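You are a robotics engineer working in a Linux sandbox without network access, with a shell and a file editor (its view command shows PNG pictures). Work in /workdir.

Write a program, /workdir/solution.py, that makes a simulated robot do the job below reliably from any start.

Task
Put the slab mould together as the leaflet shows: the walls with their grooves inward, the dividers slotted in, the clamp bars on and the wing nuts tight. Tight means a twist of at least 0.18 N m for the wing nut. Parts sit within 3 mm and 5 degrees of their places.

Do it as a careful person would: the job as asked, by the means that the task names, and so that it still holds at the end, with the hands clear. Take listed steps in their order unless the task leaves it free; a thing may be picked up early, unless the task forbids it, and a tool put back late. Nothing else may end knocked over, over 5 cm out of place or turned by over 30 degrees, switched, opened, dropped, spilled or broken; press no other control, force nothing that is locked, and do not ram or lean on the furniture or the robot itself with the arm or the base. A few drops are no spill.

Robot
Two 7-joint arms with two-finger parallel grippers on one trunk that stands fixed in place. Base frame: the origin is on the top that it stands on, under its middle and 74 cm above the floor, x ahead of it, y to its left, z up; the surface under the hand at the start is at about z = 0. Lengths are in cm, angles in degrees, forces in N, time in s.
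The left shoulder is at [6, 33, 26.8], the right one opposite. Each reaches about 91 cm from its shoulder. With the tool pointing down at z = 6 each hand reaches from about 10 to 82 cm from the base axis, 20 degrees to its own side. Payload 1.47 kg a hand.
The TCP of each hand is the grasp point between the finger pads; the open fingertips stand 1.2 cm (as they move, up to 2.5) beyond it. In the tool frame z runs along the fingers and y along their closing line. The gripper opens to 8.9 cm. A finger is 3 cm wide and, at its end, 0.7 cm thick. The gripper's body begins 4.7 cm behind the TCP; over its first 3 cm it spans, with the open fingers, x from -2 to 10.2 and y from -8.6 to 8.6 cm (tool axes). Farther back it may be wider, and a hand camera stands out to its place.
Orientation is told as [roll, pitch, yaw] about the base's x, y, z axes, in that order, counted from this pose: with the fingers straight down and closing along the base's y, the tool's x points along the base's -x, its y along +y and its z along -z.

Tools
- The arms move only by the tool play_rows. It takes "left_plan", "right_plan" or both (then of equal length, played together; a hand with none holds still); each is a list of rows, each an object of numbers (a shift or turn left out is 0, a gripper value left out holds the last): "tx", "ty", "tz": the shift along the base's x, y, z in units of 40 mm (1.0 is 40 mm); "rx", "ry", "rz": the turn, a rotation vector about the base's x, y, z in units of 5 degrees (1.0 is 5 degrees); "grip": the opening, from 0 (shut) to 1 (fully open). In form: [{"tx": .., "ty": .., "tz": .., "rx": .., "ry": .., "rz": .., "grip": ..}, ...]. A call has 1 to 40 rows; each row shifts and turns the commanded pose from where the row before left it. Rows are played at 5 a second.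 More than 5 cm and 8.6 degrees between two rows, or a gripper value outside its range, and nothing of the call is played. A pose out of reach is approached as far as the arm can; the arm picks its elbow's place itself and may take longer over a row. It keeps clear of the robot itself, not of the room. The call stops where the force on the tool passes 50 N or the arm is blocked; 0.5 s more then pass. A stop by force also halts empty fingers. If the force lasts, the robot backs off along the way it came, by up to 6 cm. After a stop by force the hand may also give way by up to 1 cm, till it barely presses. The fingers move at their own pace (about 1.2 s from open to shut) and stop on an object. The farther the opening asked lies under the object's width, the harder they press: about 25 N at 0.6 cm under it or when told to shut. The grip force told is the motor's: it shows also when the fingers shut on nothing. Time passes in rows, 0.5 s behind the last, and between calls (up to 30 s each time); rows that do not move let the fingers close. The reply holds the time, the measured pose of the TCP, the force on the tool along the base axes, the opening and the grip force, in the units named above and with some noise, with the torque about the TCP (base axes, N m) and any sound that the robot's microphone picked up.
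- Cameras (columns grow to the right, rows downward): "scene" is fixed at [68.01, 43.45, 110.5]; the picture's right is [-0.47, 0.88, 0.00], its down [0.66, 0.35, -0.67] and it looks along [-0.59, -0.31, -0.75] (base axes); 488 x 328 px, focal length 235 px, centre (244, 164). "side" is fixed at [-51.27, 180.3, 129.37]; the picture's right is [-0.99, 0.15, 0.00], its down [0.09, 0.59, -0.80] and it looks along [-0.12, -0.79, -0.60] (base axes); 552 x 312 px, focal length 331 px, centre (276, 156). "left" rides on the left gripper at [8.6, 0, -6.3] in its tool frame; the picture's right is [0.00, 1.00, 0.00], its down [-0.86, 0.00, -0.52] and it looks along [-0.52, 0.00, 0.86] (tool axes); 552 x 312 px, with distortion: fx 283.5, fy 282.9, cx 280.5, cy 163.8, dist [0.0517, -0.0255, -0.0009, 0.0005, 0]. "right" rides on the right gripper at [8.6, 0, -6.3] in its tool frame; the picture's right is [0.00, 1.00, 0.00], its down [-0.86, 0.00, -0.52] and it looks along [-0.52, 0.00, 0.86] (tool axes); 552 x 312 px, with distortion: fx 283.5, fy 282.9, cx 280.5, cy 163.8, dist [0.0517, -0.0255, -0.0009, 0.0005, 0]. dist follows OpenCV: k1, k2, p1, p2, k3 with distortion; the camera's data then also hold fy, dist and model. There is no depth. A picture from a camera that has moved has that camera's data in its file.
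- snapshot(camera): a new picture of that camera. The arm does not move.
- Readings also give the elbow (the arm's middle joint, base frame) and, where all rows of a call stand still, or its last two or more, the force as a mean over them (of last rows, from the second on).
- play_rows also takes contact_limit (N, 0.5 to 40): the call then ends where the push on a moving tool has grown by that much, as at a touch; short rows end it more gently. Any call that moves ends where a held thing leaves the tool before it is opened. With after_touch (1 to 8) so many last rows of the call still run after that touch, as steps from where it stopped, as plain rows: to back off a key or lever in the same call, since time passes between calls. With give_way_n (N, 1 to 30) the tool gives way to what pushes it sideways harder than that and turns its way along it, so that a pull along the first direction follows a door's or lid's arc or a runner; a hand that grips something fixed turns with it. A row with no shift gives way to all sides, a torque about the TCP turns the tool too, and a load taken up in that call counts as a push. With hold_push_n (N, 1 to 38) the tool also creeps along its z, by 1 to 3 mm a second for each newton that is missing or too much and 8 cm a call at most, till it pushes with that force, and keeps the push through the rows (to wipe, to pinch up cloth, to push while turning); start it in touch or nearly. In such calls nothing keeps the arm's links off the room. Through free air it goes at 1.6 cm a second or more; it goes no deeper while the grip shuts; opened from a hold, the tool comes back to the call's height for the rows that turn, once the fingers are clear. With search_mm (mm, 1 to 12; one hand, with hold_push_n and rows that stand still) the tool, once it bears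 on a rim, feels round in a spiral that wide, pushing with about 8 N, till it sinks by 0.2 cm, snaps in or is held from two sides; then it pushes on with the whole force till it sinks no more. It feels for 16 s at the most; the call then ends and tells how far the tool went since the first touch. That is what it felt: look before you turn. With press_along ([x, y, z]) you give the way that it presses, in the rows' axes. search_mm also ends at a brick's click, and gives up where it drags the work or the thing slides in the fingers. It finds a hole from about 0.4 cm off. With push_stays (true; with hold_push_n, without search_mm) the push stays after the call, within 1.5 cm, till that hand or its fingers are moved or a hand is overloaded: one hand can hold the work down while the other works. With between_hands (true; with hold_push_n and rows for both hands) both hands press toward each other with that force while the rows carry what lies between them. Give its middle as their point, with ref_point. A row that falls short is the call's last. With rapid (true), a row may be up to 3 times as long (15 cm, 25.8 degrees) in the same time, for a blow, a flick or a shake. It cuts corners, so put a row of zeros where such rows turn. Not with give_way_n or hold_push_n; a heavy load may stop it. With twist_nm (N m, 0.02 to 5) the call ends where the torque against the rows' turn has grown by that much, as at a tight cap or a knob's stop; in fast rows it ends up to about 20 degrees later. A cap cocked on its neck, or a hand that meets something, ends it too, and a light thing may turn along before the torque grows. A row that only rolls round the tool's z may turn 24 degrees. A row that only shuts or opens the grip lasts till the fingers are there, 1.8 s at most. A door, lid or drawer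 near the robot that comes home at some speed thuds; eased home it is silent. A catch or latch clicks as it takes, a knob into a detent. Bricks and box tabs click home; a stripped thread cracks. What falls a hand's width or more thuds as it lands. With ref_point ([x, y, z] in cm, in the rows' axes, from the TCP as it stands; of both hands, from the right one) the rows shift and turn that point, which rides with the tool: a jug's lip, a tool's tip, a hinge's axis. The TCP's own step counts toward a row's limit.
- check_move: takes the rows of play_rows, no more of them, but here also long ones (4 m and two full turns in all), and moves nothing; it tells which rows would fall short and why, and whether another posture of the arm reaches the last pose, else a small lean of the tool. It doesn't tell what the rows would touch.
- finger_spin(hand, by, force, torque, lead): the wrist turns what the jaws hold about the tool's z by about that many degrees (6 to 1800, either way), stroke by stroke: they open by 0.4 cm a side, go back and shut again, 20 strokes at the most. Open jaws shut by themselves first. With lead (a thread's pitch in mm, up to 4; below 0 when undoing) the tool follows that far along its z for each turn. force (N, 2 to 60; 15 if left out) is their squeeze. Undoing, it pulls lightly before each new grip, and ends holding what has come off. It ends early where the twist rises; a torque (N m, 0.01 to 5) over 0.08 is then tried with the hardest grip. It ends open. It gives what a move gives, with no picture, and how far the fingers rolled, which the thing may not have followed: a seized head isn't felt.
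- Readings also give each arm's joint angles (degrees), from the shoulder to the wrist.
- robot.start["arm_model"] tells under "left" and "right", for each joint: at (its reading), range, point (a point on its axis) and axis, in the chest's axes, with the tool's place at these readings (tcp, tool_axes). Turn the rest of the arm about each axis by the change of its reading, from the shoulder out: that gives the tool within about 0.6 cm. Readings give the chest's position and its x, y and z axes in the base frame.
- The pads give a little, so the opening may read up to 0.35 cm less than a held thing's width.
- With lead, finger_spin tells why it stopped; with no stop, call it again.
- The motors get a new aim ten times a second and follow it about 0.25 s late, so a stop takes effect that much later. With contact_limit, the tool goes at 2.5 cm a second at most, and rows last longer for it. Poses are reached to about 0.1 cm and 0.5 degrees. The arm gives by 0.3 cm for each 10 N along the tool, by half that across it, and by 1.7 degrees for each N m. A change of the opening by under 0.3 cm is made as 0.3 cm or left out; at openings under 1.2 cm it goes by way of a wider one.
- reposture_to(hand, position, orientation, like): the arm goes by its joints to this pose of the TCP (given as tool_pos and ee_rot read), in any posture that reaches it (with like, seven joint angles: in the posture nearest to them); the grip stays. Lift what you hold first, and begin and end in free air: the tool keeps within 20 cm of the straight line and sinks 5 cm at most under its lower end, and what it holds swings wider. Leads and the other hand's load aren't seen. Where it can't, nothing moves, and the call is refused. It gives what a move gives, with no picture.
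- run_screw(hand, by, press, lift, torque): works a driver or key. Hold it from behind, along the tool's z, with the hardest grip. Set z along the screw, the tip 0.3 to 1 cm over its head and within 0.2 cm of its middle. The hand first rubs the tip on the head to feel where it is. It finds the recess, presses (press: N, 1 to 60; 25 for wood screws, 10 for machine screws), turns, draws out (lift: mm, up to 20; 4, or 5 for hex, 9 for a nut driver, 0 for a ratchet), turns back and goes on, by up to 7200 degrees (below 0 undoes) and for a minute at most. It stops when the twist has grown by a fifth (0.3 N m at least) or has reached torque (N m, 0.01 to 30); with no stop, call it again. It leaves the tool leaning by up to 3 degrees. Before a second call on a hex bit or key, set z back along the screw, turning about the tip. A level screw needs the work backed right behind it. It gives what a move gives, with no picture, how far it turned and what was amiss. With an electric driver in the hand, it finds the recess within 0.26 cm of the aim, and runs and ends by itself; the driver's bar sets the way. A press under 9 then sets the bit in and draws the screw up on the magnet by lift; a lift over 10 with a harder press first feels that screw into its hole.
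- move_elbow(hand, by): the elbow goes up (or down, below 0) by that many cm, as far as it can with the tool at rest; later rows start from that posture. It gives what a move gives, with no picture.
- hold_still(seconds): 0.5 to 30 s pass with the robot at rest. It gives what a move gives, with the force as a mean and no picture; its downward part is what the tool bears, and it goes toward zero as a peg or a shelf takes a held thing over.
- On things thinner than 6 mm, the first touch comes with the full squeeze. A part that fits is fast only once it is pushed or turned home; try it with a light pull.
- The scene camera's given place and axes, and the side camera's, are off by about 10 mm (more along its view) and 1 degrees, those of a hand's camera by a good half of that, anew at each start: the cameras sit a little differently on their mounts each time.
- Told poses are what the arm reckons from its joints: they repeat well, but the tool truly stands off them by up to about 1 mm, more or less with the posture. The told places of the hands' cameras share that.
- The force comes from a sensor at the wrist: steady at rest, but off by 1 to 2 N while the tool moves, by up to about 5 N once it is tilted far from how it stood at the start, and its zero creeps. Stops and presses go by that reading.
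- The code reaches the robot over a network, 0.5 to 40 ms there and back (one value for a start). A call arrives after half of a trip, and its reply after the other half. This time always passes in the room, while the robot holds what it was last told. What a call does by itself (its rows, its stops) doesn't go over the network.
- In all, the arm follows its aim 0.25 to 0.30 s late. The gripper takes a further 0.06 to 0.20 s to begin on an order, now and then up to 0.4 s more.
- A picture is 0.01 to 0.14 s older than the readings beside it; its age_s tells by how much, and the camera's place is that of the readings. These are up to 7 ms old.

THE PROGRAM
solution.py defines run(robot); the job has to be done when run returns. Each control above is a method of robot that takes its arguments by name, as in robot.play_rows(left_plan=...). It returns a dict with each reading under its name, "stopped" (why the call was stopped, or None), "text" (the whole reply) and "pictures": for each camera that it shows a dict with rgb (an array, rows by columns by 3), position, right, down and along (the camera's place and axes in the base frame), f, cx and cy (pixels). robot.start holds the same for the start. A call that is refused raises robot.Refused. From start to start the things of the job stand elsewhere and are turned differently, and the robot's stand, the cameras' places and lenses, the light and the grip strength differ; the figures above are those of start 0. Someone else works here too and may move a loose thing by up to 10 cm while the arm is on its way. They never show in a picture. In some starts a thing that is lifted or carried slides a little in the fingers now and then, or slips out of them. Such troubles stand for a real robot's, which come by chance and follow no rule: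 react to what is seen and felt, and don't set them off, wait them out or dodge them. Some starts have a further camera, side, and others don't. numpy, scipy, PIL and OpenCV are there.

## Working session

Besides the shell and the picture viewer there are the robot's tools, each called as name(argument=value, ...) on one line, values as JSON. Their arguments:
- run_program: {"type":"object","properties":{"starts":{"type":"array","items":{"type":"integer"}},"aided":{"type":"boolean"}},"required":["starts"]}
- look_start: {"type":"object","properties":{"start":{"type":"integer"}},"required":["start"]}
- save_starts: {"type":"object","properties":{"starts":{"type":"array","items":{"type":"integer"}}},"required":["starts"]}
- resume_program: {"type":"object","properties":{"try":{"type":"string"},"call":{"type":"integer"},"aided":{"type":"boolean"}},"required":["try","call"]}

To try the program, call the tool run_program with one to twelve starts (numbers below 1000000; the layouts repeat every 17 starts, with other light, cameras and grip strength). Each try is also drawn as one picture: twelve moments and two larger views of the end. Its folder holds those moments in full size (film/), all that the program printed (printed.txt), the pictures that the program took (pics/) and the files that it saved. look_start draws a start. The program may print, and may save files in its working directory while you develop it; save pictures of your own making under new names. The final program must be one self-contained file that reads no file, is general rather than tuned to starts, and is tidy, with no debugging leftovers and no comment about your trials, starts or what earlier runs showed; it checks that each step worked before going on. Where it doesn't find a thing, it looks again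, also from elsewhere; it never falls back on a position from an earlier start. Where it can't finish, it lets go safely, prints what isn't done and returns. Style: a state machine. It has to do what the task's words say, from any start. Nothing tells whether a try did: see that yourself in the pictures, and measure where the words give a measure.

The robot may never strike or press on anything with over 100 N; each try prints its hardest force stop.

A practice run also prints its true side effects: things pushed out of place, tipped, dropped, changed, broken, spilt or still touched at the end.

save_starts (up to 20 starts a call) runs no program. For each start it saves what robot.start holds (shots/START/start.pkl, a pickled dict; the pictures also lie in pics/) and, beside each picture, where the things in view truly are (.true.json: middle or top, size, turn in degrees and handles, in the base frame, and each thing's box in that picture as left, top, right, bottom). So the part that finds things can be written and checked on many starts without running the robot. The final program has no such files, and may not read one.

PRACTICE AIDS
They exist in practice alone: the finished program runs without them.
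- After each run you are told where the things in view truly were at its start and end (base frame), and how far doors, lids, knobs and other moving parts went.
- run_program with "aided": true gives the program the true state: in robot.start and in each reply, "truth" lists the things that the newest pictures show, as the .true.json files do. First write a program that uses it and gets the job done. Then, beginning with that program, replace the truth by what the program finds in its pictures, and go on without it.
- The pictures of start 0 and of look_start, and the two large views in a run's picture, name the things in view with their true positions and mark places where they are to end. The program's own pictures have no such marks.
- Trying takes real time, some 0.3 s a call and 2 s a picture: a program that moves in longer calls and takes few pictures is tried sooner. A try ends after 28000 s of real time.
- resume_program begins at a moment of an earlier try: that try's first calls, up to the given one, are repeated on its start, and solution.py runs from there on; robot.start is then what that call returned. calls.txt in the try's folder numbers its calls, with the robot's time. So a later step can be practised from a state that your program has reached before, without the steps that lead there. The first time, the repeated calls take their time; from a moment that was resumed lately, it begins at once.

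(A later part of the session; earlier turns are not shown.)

```bash
cd /workdir && ls && ls src runs
```

```text
an1.py
base_lib.py
cal1.py
exp1.py
fit_base.py
fit_div.py
fit_walls.py
fitgeo.py
montage.py
o1.py
o2.py
pics
runs
shots
show_truth.py
solution.py
src
start0
tmp
vlib.py
runs:
002_start0
003_start0
004_start0
005_start0
006_start0
007_start0
008_start0

src:
a_head.py
b_arm.py
```

```bash
cd /workdir && cat src/a_head.py src/b_arm.py && cat exp1.py
```

```text
"""Assembles the slab mould: long walls, short walls, dividers, clamp bars and wing nuts.

Lengths are in cm and angles in degrees. The job runs as a state machine (class Job).
"""
import math

import cv2
import numpy as np
from scipy.spatial.transform import Rotation

HANDS = ("left", "right")
X, Y, Z = np.eye(3)
TOOL_DOWN = np.diag([-1.0, 1.0, -1.0])


class Trouble(Exception):
    """A step did not work; the state machine decides how to go on."""


# ---------------------------------------------------------------- poses

def spin(vector):
    """Rotation matrix of a rotation vector in degrees."""
    return cv2.Rodrigues(np.radians(np.asarray(vector, float)))[0]


def spin_of(matrix):
    """Rotation vector in degrees of a rotation matrix."""
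    return Rotation.from_matrix(matrix).as_rotvec(degrees=True)


def wrap(angle, period=360.0):
    return (angle + period / 2) % period - period / 2


def heading(vector):
    return math.degrees(math.atan2(vector[1], vector[0]))


def direction(angle):
    return np.array([math.cos(math.radians(angle)), math.sin(math.radians(angle)), 0.0])


def unit(vector):
    return vector / np.linalg.norm(vector)


class Pose:
    """A rigid placement: position p and axes R (as columns)."""

    def __init__(self, p=(0, 0, 0), R=None):
        self.p = np.array(p, float)
        self.R = np.eye(3) if R is None else np.array(R, float)

    def __matmul__(self, other):
        return Pose(self.p + self.R @ other.p, self.R @ other.R)

    def __call__(self, points):
        return np.asarray(points, float) @ self.R.T + self.p

    def local(self, points):
        return (np.asarray(points, float) - self.p) @ self.R

    def inv(self):
        return Pose(-self.p @ self.R, self.R.T)

    def moved(self, shift):
        return Pose(self.p + shift, self.R)

    def raised(self, height):
        return self.moved(height * Z)

    def at_height(self, height):
        return self.raised(height - self.p[2])

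    def turned(self, vector, about=None):
        """This pose turned by a rotation vector (outer axes) about a point."""
        about = self.p if about is None else np.asarray(about, float)
        turn = spin(vector)
        return Pose(about + turn @ (self.p - about), turn @ self.R)

    def gap(self, other):
        """Shift and turn (outer axes) that lead from this pose to the other."""
        return other.p - self.p, spin_of(other.R @ self.R.T)

    @property
    def yaw(self):
        return heading(self.R[:, 0])


def flat(x, y, z=0.0, yaw=0.0):
    return Pose((x, y, z), spin(yaw * Z))


def tool_axes(yaw, pitch=0.0, roll=0.0):
    return spin(yaw * Z) @ spin(pitch * Y) @ spin(roll * X) @ TOOL_DOWN


# ---------------------------------------------------------------- arms

FULL_OPEN = 8.87
CAMERA_AT = np.array([8.6, 0.0, -6.3])
CAMERA_ALONG = unit(np.array([-0.518, 0.0, 0.855]))


def finger_reach(opening):
    """How far the fingertips stand beyond the TCP at this opening."""
    return float(np.interp(opening, [0, 1.3, 2.7, 4.0, 5.0, 6.2, 7.5, 8.87],
                           [2.47, 2.53, 2.52, 2.44, 2.32, 2.09, 1.73, 1.24]))


class Chain:
    """Kinematics of one arm."""

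    def __init__(self, model, chest):
        self.zero = np.array(model["at"], float)
        self.limits = np.array(model["range"], float)
        self.points = chest(model["point"])
        self.axes = np.array(model["axis"], float) @ chest.R.T
        self.axes /= np.linalg.norm(self.axes, axis=1)[:, None]
        axes = Rotation.from_matrix(np.array(model["tool_axes"], float).T).as_matrix()
        self.tool = chest @ Pose(model["tcp"], axes)
        self.shoulder = self.points[0]
        self.sense = np.sign(self.axes[0, 2])

    def frames(self, joints):
        """The tool's pose, and a point and the axis of every joint."""
        R, p = np.eye(3), np.zeros(3)
        points, axes = [], []
        for point, axis, angle in zip(self.points, self.axes, joints - self.zero):
            points.append(R @ point + p)
            axes.append(R @ axis)
            R = R @ spin(axis * angle)
            p = points[-1] - R @ point
        return Pose(p, R) @ self.tool, np.array(points), np.array(axes)

    def solve(self, pose, swing=0.0):
        """Elbow-up joint angles for a tool pose, or None where it is out of reach."""
        azimuth = heading(pose.p - 25 * pose.R[:, 2] - self.shoulder)
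        side = pose.R[:, 1]
        roll = (heading(side) - 90 - azimuth) % 360 if abs(side[2]) < 0.7 else \
            (heading(-pose.R[:, 0]) - azimuth) % 360
        joints = np.array([self.sense * azimuth - swing, 0, swing, 115, 0, 65, self.sense * (180 - roll)])
        free = [0, 1, 3, 4, 5, 6]
        for _ in range(40):
            tool, points, axes = self.frames(joints)
            shift, turn = tool.gap(pose)
            error = np.r_[shift, 20 * np.radians(turn)]
            if np.linalg.norm(error) < 0.02:
                joints[6] = wrap(joints[6])
                return joints if self.margin(joints) > 0 else None
            jacobian = np.c_[np.cross(axes, tool.p - points), 20 * axes].T[:, free]
            step = np.degrees(jacobian.T @ np.linalg.solve(jacobian @ jacobian.T + 0.3 * np.eye(6), error))
            joints[free] += step * min(1.0, 20 / np.abs(step).max())
        return None

    def margin(self, joints):
        """Degrees left to the nearest joint limit or to the stretched elbow."""
        return min((joints - self.limits[:, 0]).min(), (self.limits[:, 1] - joints).min(), joints[3] - 27)


def row(shift=(0, 0, 0), turn=(0, 0, 0), opening=None):
    values = dict(zip(("tx", "ty", "tz", "rx", "ry", "rz"),
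                      [float(v) / 4 for v in shift] + [float(v) / 5 for v in turn]))
    if opening is not None:
        values["grip"] = float(np.clip(opening / FULL_OPEN, 0, 1))
    return values


def rows_between(start, end, step=3.0, turn_step=7.5):
    shift, turn = start.gap(end)
    count = max(1, math.ceil(max(np.linalg.norm(shift) / step, np.linalg.norm(turn) / turn_step)))
    return [row(shift / count, turn / count)] * count


class Link:
    """The robot and its newest readings."""

    def __init__(self, robot):
        self.robot = robot
        self.reading = dict(robot.start)

    def call(self, name, **arguments):
        try:
            reply = getattr(self.robot, name)(**arguments)
        except self.robot.Refused as refusal:
            raise Trouble(f"{name} was refused: {refusal}") from None
        self.reading.update(reply)
        return reply


class Arm:
    """Moves of one hand."""

    def __init__(self, link, hand):
        self.link, self.hand = link, hand
        start = link.robot.start
        chest = Pose(start["chest position"], Rotation.from_matrix(np.array(start["chest axes"]).T).as_matrix())
        self.chain = Chain(start["arm_model"][hand], chest)

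    def read(self, name):
        return np.array(self.link.reading[f"{self.hand}_{name}"], float)

    @property
    def pose(self):
        turn = Rotation.from_euler("xyz", self.read("ee_rot"), degrees=True).as_matrix()
        return Pose(self.read("tool_pos"), turn @ TOOL_DOWN)

    @property
    def opening(self):
        return float(self.read("gripper_width"))

    def play(self, rows, **options):
        """Plays rows; returns why they were stopped, or None."""
        for first in range(0, len(rows), 40):
            reply = self.link.call("play_rows", **{f"{self.hand}_plan": rows[first:first + 40]}, **options)
            if reply["stopped"]:
                return reply["stopped"]
        return None

    def arrive(self, rows, goal):
        stopped = self.play(rows + [row()])
        shift, turn = self.pose.gap(goal)
        if stopped or np.linalg.norm(shift) > 0.6 or np.linalg.norm(turn) > 2:
            raise Trouble(f"the {self.hand} hand did not arrive: {stopped or 'it fell short'}")

    def line(self, goal, step=3.0):
        """A straight move through free air."""
        self.arrive(rows_between(self.pose, goal, step), goal)

    def swing(self, goal, step=3.5):
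        """A move along the arm's natural arc, which keeps the wrist off its end stop."""
        target = self.chain.solve(goal)
        if target is None:
            raise Trouble(f"a pose is out of the {self.hand} hand's reach")
        here = self.pose
        joints = self.read("joint angles")
        count = max(1, math.ceil(np.abs(target - joints).max() / 12))
        rows, last = [], here
        for share in np.arange(1, count + 1) / count:
            via = self.chain.frames(joints + share * (target - joints))[0]
            via = via.at_height(here.p[2] + share * (goal.p[2] - here.p[2])) if share < 1 else goal
            rows += rows_between(last, via, step)
            last = via
        self.arrive(rows, goal)

    def reposture(self, goal):
        """Goes to a pose by the joints, into the elbow-up posture."""
        joints = self.chain.solve(goal)
        if joints is None:
            raise Trouble(f"a pose is out of the {self.hand} hand's reach")
        angles = Rotation.from_matrix(goal.R @ TOOL_DOWN).as_euler("xyz", degrees=True)
        self.link.call("reposture_to", hand=self.hand, position=goal.p.tolist(),
                       orientation=angles.tolist(), like=joints.tolist())

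    def set_opening(self, opening):
        self.play([row(opening=opening), row(), row()])
        return self.opening

    def load(self):
        """Force and torque on the tool at rest."""
        self.play([row()] * 3)
        return self.read("contact_force"), self.read("wrist_torque")

    def feel(self, shift, limit=3.0, step=0.15):
        """Moves until the tool touches something; tells whether it did."""
        shift = np.asarray(shift, float)
        count = max(1, math.ceil(np.linalg.norm(shift) / step))
        return self.play([row(shift / count)] * count, contact_limit=limit) is not None

    def settle(self, goal, reach=0.03, turn=0.09, tilt=0.13):
        """Brings the tool very near a pose.

        The arm comes to rest up to half a control step from its aim, and differently after each
        little excursion; so it makes excursions until the reading is good.
        """
        stages = ((lambda s, t: np.linalg.norm(t[:2]) < tilt, np.zeros(3), goal.R @ [0.9, 0.9, 0]),
                  (lambda s, t: abs(t[2]) < turn, np.zeros(3), 1.3 * Z),
                  (lambda s, t: np.linalg.norm(s[:2]) < reach and abs(s[2]) < 0.08, 0.5 * Z, np.zeros(3)))
        for stage, (good, away, twist) in enumerate(stages):
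            for attempt in range(14):
                shift, angles = self.pose.gap(goal)
                if good(shift, angles):
                    break
                gain = 1.0 if attempt == 0 else 0.45
                angles = angles * ([1, 1, 1], [0, 0, 1], [0, 0, 0])[stage]
                lift = away if stage else 0.3 * Z
                self.play([row(lift + gain * shift, twist + gain * angles), row(-lift, -twist), row()])


def looking_at(point, distance, yaw, pitch, roll=0.0):
    """The tool pose from which the hand camera looks at a point."""
    R = tool_axes(yaw, pitch, roll)
    return Pose(np.asarray(point, float) - R @ (CAMERA_AT + distance * CAMERA_ALONG), R)

def run(robot):
    np.set_printoptions(precision=2,suppress=True,linewidth=200)
    link=Link(robot); L,R=Arm(link,'left'),Arm(link,'right')
    out=open('out.txt','w')
    def st(tag,a):
        print(tag,a.hand,a.pose.p,a.read('ee_rot'),a.read('joint angles'),'F',a.read('contact_force'),'T',a.read('wrist_torque'),'w',a.opening,a.read('grasp_force'),file=out,flush=True)
    def snap(c):
        r=link.call('snapshot',camera=c); print('  snap',c,[(t['centre'],t['yaw'],t['tilt']) for t in r['truth'] if t['name']=='wing nut'],file=out,flush=True)
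    R.reposture(Pose([35,-40,35],tool_axes(-120))); st('rep',R)
    g=Pose([36.7,36.7,2.44+.15],tool_axes(69-90+180))
    print(L.chain.solve(g),file=out)
    L.reposture(g.at_height(25)); st('rep',L)
    L.set_opening(4.6); L.line(g.at_height(6)); snap('left'); L.line(g.at_height(3.2)); L.feel([0,0,-1.2],2); st('touch',L)
    L.line(Pose(g.p*[1,1,0]+[0,0,L.pose.p[2]+.22],g.R)); st('pre',L); L.set_opening(2.5); st('grip',L); snap('left')
    L.line(L.pose.at_height(25)); st('up',L); snap('left')
    # nut frame in the tool
    nut=Pose([36.7,36.7,.6],spin(69*Z)@spin(115*X)); held=g.inv()@nut
    print('held',held.p,held.R,file=out)
    # nut axis toward the right hand, 35 deg above level
    a=np.array([0,-math.cos(math.radians(35)),math.sin(math.radians(35))])
    for sx in (1,-1):
        N=Pose([38,0,27],np.c_[sx*X,np.cross(a,sx*X),a]); A=N@held.inv()
        print(sx,A.R[:,2],A.R[:,0],L.chain.solve(A),file=out)
        if A.R[2,2]<0: break
    Bs=[Pose(N([0,0,.3+2.5]),np.c_[s*X,np.cross(-a,s*X),-a]) for s in(1,-1)]
    for B in Bs: print('B',R.chain.solve(B),R.chain.solve(B.moved(a*8)),file=out)
    B=max(Bs,key=lambda B: R.chain.margin(R.chain.solve(B)) if R.chain.solve(B) is not None else -1)
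    L.swing(A); st('A',L); snap('left')
    R.swing(B.moved(a*16)); st('B',R); R.set_opening(1.5); snap('right'); snap('scene')
    R.line(B.moved(a*4)); st('B',R); snap('right'); snap('left')
    R.line(B.moved(a*1.5)); st('B',R); snap('right'); snap('left')
    print(R.feel(-a*1.5,3),file=out); st('B',R); snap('right'); snap('left')
    R.set_opening(0); st('Bgrip',R); st('',L); snap('left')
    L.set_opening(5); st('Aopen',L); snap('left'); snap('right')
    L.line(L.pose.moved(-6*L.pose.R[:,2])); snap('left'); snap('right')
    L.line(L.pose.moved(-8*L.pose.R[:,2])); snap('left')
    L.swing(Pose([35,40,30],tool_axes(120)))
    P=Pose([25,-2,20],tool_axes(-150)); R.swing(P); st('over',R)
    R.line(P.at_height(2.5+2.5+1.35+1.)); R.feel([0,0,-2],3); st('down',R); R.set_opening(2); snap('right'); R.line(P.at_height(12)); snap('right')
```

```bash
cd /workdir && ls runs/008_start0 runs/008_start0/pics | head -80; cat runs/008_start0/out.txt; cat runs/008_start0/calls.txt | tail -20; cat vlib.py; cat montage.py
```

```text
runs/008_start0:
calls.txt
film
film.png
out.txt
pics
printed.txt
solution.py

runs/008_start0/pics:
000_left.json
000_left.png
000_right.json
000_right.png
000_scene.json
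000_scene.png
000_side.json
000_side.png
006_left.json
006_left.png
012_left.json
012_left.png
014_left.json
014_left.png
017_left.json
017_left.png
021_right.json
021_right.png
022_scene.json
022_scene.png
024_right.json
024_right.png
025_left.json
025_left.png
027_right.json
027_right.png
028_left.json
028_left.png
031_right.json
031_right.png
032_left.json
032_left.png
034_left.json
034_left.png
036_left.json
036_left.png
037_right.json
037_right.png
039_left.json
039_left.png
040_right.json
040_right.png
043_left.json
043_left.png
051_right.json
051_right.png
053_right.json
053_right.png
rep right [ 34.95 -40.03  34.96] [   0.1    0.1 -120.1] [-12.1 -34.9  -1.1 128.2  -0.5  86.6 -72.9] F [0.1 0.  0.2] T [-0.01  0.03  0.  ] w 8.87 0.0
[ -6.84  -3.12   0.   161.78   0.    21.33 -27.87]
rep left [36.71 36.7  24.93] [  0.1   0.  159.2] [ -6.2 -32.8  -0.6 143.2  -0.2  69.7 -27.4] F [ 0.  -0.1 -0.2] T [ 0.03 -0.01 -0.01] w 8.87 0.0
  snap left [([45.4, 34.6, 0.6], 52.0, 115), ([44.7, 7.8, 0.6], -144.0, 115), ([36.7, 36.7, 0.6], 69.0, 115)]
touch left [36.73 36.69  2.35] [ -0.1   0.  159.2] [ -5.6  -2.6  -1.3 161.8  -0.3  20.7 -27.4] F [ 0.  -0.2  0.4] T [ 0.03 -0.02  0.  ] w 4.56 0.0
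pre left [36.69 36.7   2.54] [  0.    0.  158.7] [ -5.5  -3.1  -1.4 161.8  -0.3  21.3 -27.8] F [ 0.1 -0.3  0. ] T [0.05 0.01 0.  ] w 4.56 0.0
grip left [36.69 36.7   2.55] [  0.    0.  158.7] [ -5.5  -3.1  -1.4 161.8  -0.3  21.3 -27.8] F [ 0.1 -0.2  0.4] T [ 0.05 -0.02  0.01] w 3.54 23.7
  snap left [([45.4, 34.6, 0.6], 52.0, 115), ([44.7, 7.8, 0.6], -144.0, 115), ([36.7, 36.7, 0.6], 69.0, 115)]
up left [36.7  36.71 25.1 ] [ -0.1   0.  158.8] [ -5.3 -32.9  -1.3 143.   -0.8  69.9 -27.4] F [-0.1 -0.3 -0.2] T [ 0.05 -0.01  0.  ] w 3.54 23.9
  snap left [([8.0, 6.3, 0.6], 53.0, 102), ([45.4, 34.6, 0.6], 52.0, 115), ([44.7, 7.8, 0.6], -144.0, 115), ([36.7, 36.7, 23.2], 69.0, 115)]
held [0.   0.   1.99] [[ 0.    0.42  0.91]
 [-1.    0.    0.  ]
 [ 0.   -0.91  0.42]]
1 [ 0.   -0.87 -0.5 ] [ 0.   -0.5   0.87] [  24.54  -19.89    0.    144.72   75.41   54.51 -113.48]
B [ 25.33 -21.54   0.   143.39  67.82  53.07 -16.26] [ 11.32 -28.78   0.   141.74  59.92  68.14 -13.43]
B [ 25.34 -21.55   0.   143.4   67.81  53.07 163.75] [ 11.33 -28.79   0.   141.75  59.91  68.14 166.58]
A left [37.95  1.78 27.9 ] [ 0.3 60.1 90.3] [  38.7  -20.6  -12.7  145.2   72.6   50.3 -112.3] F [ 1.2 -1.1  0.4] T [ 0.18  0.09 -0.15] w 3.54 23.8
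  snap left [([45.4, 34.6, 0.6], 52.0, 115), ([44.7, 7.8, 0.6], -144.0, 115), ([38.0, 0.1, 27.0], 0.0, 54)]
B right [ 38.03 -15.39  37.84] [ -55.    -0.3 -179.7] [-10.1 -30.3   4.8 134.7  57.   87.4 -15.5] F [0.6 1.8 0.3] T [-0.18  0.03  0.07] w 8.87 0.1
  snap right [([8.0, 6.3, 0.6], 53.0, 102), ([45.4, 34.6, 0.6], 52.0, 115), ([44.7, 7.8, 0.6], -144.0, 115), ([38.0, 0.1, 27.0], 0.0, 54)]
  snap scene [([8.0, 6.3, 0.6], 53.0, 102), ([45.4, 34.6, 0.6], 52.0, 115), ([44.7, 7.8, 0.6], -144.0, 115), ([38.0, 0.1, 27.0], 0.0, 54)]
B right [38.06 -5.58 30.83] [ -55.2    0.1 -179.8] [ -3.3 -26.8  17.8 142.3  69.5  68.7 -18.1] F [0.5 1.7 0. ] T [-0.13  0.03  0.05] w 1.5 0.1
  snap right [([8.0, 6.3, 0.6], 53.0, 102), ([45.4, 34.6, 0.6], 52.0, 115), ([44.7, 7.8, 0.6], -144.0, 115), ([38.0, 0.1, 27.0], 0.0, 54)]
  snap left [([8.0, 6.3, 0.6], 53.0, 102), ([45.4, 34.6, 0.6], 52.0, 115), ([44.7, 7.8, 0.6], -144.0, 115), ([38.0, 0.1, 27.0], 0.0, 54)]
B right [37.91 -3.58 29.45] [-54.7   0.1 179.9] [ -1.7 -25.3  20.9 142.8  72.1  64.3 -18.3] F [0.4 1.3 0.1] T [-0.12  0.01  0.03] w 1.5 0.2
  snap right [([8.0, 6.3, 0.6], 53.0, 102), ([45.4, 34.6, 0.6], 52.0, 115), ([44.7, 7.8, 0.6], -144.0, 115), ([38.0, 0.1, 27.0], 0.0, 54)]
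  snap left [([8.0, 6.3, 0.6], 53.0, 102), ([45.4, 34.6, 0.6], 52.0, 115), ([44.7, 7.8, 0.6], -144.0, 115), ([38.0, 0.1, 27.0], 0.0, 54)]
False
B right [37.93 -2.4  28.59] [-54.7   0.1 179.9] [ -0.9 -23.6  22.5 142.8  73.8  61.8 -19. ] F [0.4 1.5 0.4] T [-0.17  0.01  0.04] w 1.5 0.1
  snap right [([8.0, 6.3, 0.6], 53.0, 102), ([45.4, 34.6, 0.6], 52.0, 115), ([44.7, 7.8, 0.6], -144.0, 115), ([38.0, 0.1, 27.0], 0.0, 54)]
  snap left [([8.0, 6.3, 0.6], 53.0, 102), ([45.4, 34.6, 0.6], 52.0, 115), ([44.7, 7.8, 0.6], -144.0, 115), ([38.0, 0.1, 27.0], 0.0, 54)]
Bgrip right [37.98 -2.31 28.65] [-54.7   0.1 179.8] [ -0.9 -23.6  22.6 142.7  73.9  61.7 -18.8] F [2.1 3.1 0.5] T [-0.11  0.04 -0.02] w 0.37 23.2
 left [37.92  1.73 27.88] [ 0.2 60.1 90.1] [  38.7  -20.5  -12.6  145.2   72.6   50.2 -112.3] F [-0.3 -2.4  0. ] T [ 0.2   0.08 -0.18] w 3.54 23.9
  snap left [([8.0, 6.3, 0.6], 53.0, 102), ([45.4, 34.6, 0.6], 52.0, 115), ([44.7, 7.8, 0.6], -144.0, 115), ([37.9, 0.1, 27.0], 0.0, 54)]
Aopen left [37.99  1.77 27.92] [ 0.2 60.1 90.1] [  38.7  -20.5  -12.7  145.1   72.5   50.3 -112.3] F [ 1.1 -0.9  0.6] T [ 0.16  0.08 -0.13] w 5.03 0.0
  snap left [([8.0, 6.3, 0.6], 53.0, 102), ([45.4, 34.6, 0.6], 52.0, 115), ([44.7, 7.8, 0.6], -144.0, 115), ([37.9, 0.0, 26.9], 0.0, 54)]
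  snap right [([8.0, 6.3, 0.6], 53.0, 102), ([45.4, 34.6, 0.6], 52.0, 115), ([44.7, 7.8, 0.6], -144.0, 115), ([37.9, 0.0, 26.9], 0.0, 54)]
  snap left [([8.0, 6.3, 0.6], 53.0, 102), ([45.4, 34.6, 0.6], 52.0, 115), ([44.7, 7.8, 0.6], -144.0, 115), ([37.9, 0.0, 26.9], 0.0, 54)]
  snap right [([8.0, 6.3, 0.6], 53.0, 102), ([45.4, 34.6, 0.6], 52.0, 115), ([44.7, 7.8, 0.6], -144.0, 115), ([37.9, 0.0, 26.9], 0.0, 54)]
  snap left [([8.0, 6.3, 0.6], 53.0, 102), ([45.4, 34.6, 0.6], 52.0, 115), ([44.7, 7.8, 0.6], -144.0, 115), ([37.9, 0.0, 26.9], 0.0, 54)]
over right [25.01 -1.99 19.92] [   0.     0.1 -150.2] [  0.9 -31.4  52.  139.5  27.3  63.7   5.9] F [ 0.2 -0.2 -0.2] T [0.05 0.02 0.  ] w 0.37 22.8
down right [25.06 -1.98  6.57] [  -0.1   -0.3 -149.8] [-20.2 -10.2  80.7 149.6  18.7  33.7  14.3] F [-0.4  0.1  0.3] T [ 0.02 -0.04 -0.01] w 0.37 22.5
  snap right [([8.0, 6.3, 0.6], 53.0, 102), ([45.4, 34.6, 0.6], 52.0, 115), ([44.7, 7.8, 0.6], -144.0, 115), ([25.0, -2.0, 3.7], 30.0, 0)]
  snap right [([8.0, 6.3, 0.6], 53.0, 102), ([45.4, 34.6, 0.6], 52.0, 115), ([44.7, 7.8, 0.6], -144.0, 115), ([25.0, -2.0, 3.7], 30.0, 0)]
26 32.9 s snapshot
27 32.9 s snapshot
28 34.5 s play_rows
29 34.5 s snapshot
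30 36.1 s play_rows
31 36.1 s snapshot
32 36.1 s snapshot
33 37.5 s play_rows
34 37.5 s snapshot
35 37.5 s snapshot
36 38.9 s play_rows
37 38.9 s snapshot
38 41.7 s play_rows
39 45.3 s play_rows
40 47.0 s play_rows
41 49.2 s play_rows
42 50.8 s play_rows
43 50.8 s snapshot
44 52.0 s play_rows
45 52.0 s snapshot
import numpy as np, cv2, json, glob, os
from scipy.spatial.transform import Rotation as Rot
from scipy.optimize import least_squares
from scipy.ndimage import map_coordinates
class V:
    def __init__(s,png):
        j=json.load(open(png[:-4]+'.json')); s.name=os.path.basename(png)[:-4]; s.hand=s.name.split('_')[1]
        s.bgr=cv2.imread(png); s.f=np.array([j['f'],j.get('fy',j['f'])]); s.c=np.array([j['cx'],j['cy']]); s.d=np.array(j.get('dist',[0]*5),float)
        R=np.array([j['right'],j['down'],j['along']]).T; U,_,Vt=np.linalg.svd(R); s.R0=U@Vt; s.p0=np.array(j['position'],float)
        s.set(np.zeros(6)); s.img=cv2.GaussianBlur(s.bgr.astype(np.float32),(0,0),0.6)
    def set(s,cal):
        s.R=s.R0@Rot.from_rotvec(cal[3:6]).as_matrix(); s.p=s.p0+s.R0@cal[:3]
        s.k=cal[6:] if len(cal)>6 else np.zeros(4)
    def proj(s,P):
        q=(np.asarray(P,float)-s.p)@s.R; x=q[...,0]/q[...,2]; y=q[...,1]/q[...,2]
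        r2=x*x+y*y; k1,k2,p1,p2,k3=s.d; g=1+(k1+s.k[3])*r2+k2*r2*r2
        return np.stack([x*g+2*p1*x*y+p2*(r2+2*x*x),y*g+p1*(r2+2*y*y)+2*p2*x*y],-1)*s.f*(1+s.k[0])+s.c+s.k[1:3]
    def ray(s,uv):
        K=np.array([[s.f[0]*(1+s.k[0]),0,s.c[0]+s.k[1]],[0,s.f[1]*(1+s.k[0]),s.c[1]+s.k[2]],[0,0,1]])
        n=cv2.undistortPoints(np.asarray(uv,float).reshape(-1,1,2),K,s.d).reshape(-1,2)
        return np.c_[n,np.ones(len(n))]@s.R.T
    def onz(s,uv,z):
        r=s.ray(uv); return s.p+r*((z-s.p[2])/r[:,2])[:,None]
def rz(a): 
    c,s=np.cos(a),np.sin(a); return np.array([[c,-s,0],[s,c,0],[0,0,1]])
def ortho(v,O,ex,ey,xr,yr,res):
    xs=np.arange(xr[0],xr[1],res); ys=np.arange(yr[1],yr[0],-res)
    X,Y=np.meshgrid(xs,ys); P=np.array(O)+X[...,None]*np.array(ex)+Y[...,None]*np.array(ey)
    uv=v.proj(P).astype(np.float32); return cv2.remap(v.bgr,uv[...,0],uv[...,1],cv2.INTER_CUBIC)
def search(v,P,T,rng,pol=None):
    """edge offset along the image normal"""
    uv=v.proj(P); t=v.proj(P+0.05*T)-uv; t/=np.linalg.norm(t,axis=1)[:,None]+1e-9; n=np.c_[-t[:,1],t[:,0]]
    o=np.arange(-rng-1,rng+1.01,0.5)
    S=uv[:,None,None,:]+o[None,:,None,None]*n[:,None,None,:]+np.array([-1.5,0,1.5])[None,None,:,None]*t[:,None,None,:]
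    S=S.reshape(len(P),-1,2).astype(np.float32)
    C=cv2.remap(v.img,S[...,0],S[...,1],cv2.INTER_CUBIC).reshape(len(P),len(o),3,3).mean(2)
    G=np.linalg.norm(C[:,2:]-C[:,:-2],axis=2); oo=o[1:-1]
    k=np.argmax(G[:,1:-1],1)+1; i=np.arange(len(P)); a,b,c=G[i,k-1],G[i,k],G[i,k+1]
    ok=(b>=a)&(b>=c); off=oo[k]+0.5*0.5*(a-c)/np.minimum(a-2*b+c,-1e-6)
    ok&=(uv[:,0]>4)&(uv[:,0]<547)&(uv[:,1]>4)&(uv[:,1]<307)
    return uv+off[:,None]*n,n,np.where(ok,b,0)
import sys,cv2,numpy as np
def montage(files,out,cols=2,scale=1.0,label=True):
    ims=[]
    for f in files:
        im=cv2.imread(f) if isinstance(f,str) else f
        if scale!=1: im=cv2.resize(im,None,fx=scale,fy=scale,interpolation=cv2.INTER_CUBIC)
        if label and isinstance(f,str): cv2.putText(im,f[-28:],(3,12),cv2.FONT_HERSHEY_SIMPLEX,0.4,(0,255,255),1)
        ims.append(im)
    h=max(i.shape[0] for i in ims);w=max(i.shape[1] for i in ims)
    rows=(len(ims)+cols-1)//cols
    M=np.zeros((rows*h,cols*w,3),np.uint8)
    for k,i in enumerate(ims):
        M[k//cols*h:k//cols*h+i.shape[0],k%cols*w:k%cols*w+i.shape[1]]=i
    cv2.imwrite(out,M)
if __name__=='__main__':
    montage(sys.argv[4:],sys.argv[1],int(sys.argv[2]),float(sys.argv[3]))
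```

```bash
cd /workdir && P=runs/008_start0/pics && python3 montage.py tmp/m1.png 3 1 $P/006_left.png $P/012_left.png $P/014_left.png $P/017_left.png $P/021_right.png $P/024_right.png $P/025_left.png $P/027_right.png $P/031_right.png $P/034_left.png $P/040_right.png $P/043_left.png $P/051_right.png $P/053_right.png $P/022_scene.png
```

```text
(no output)
```

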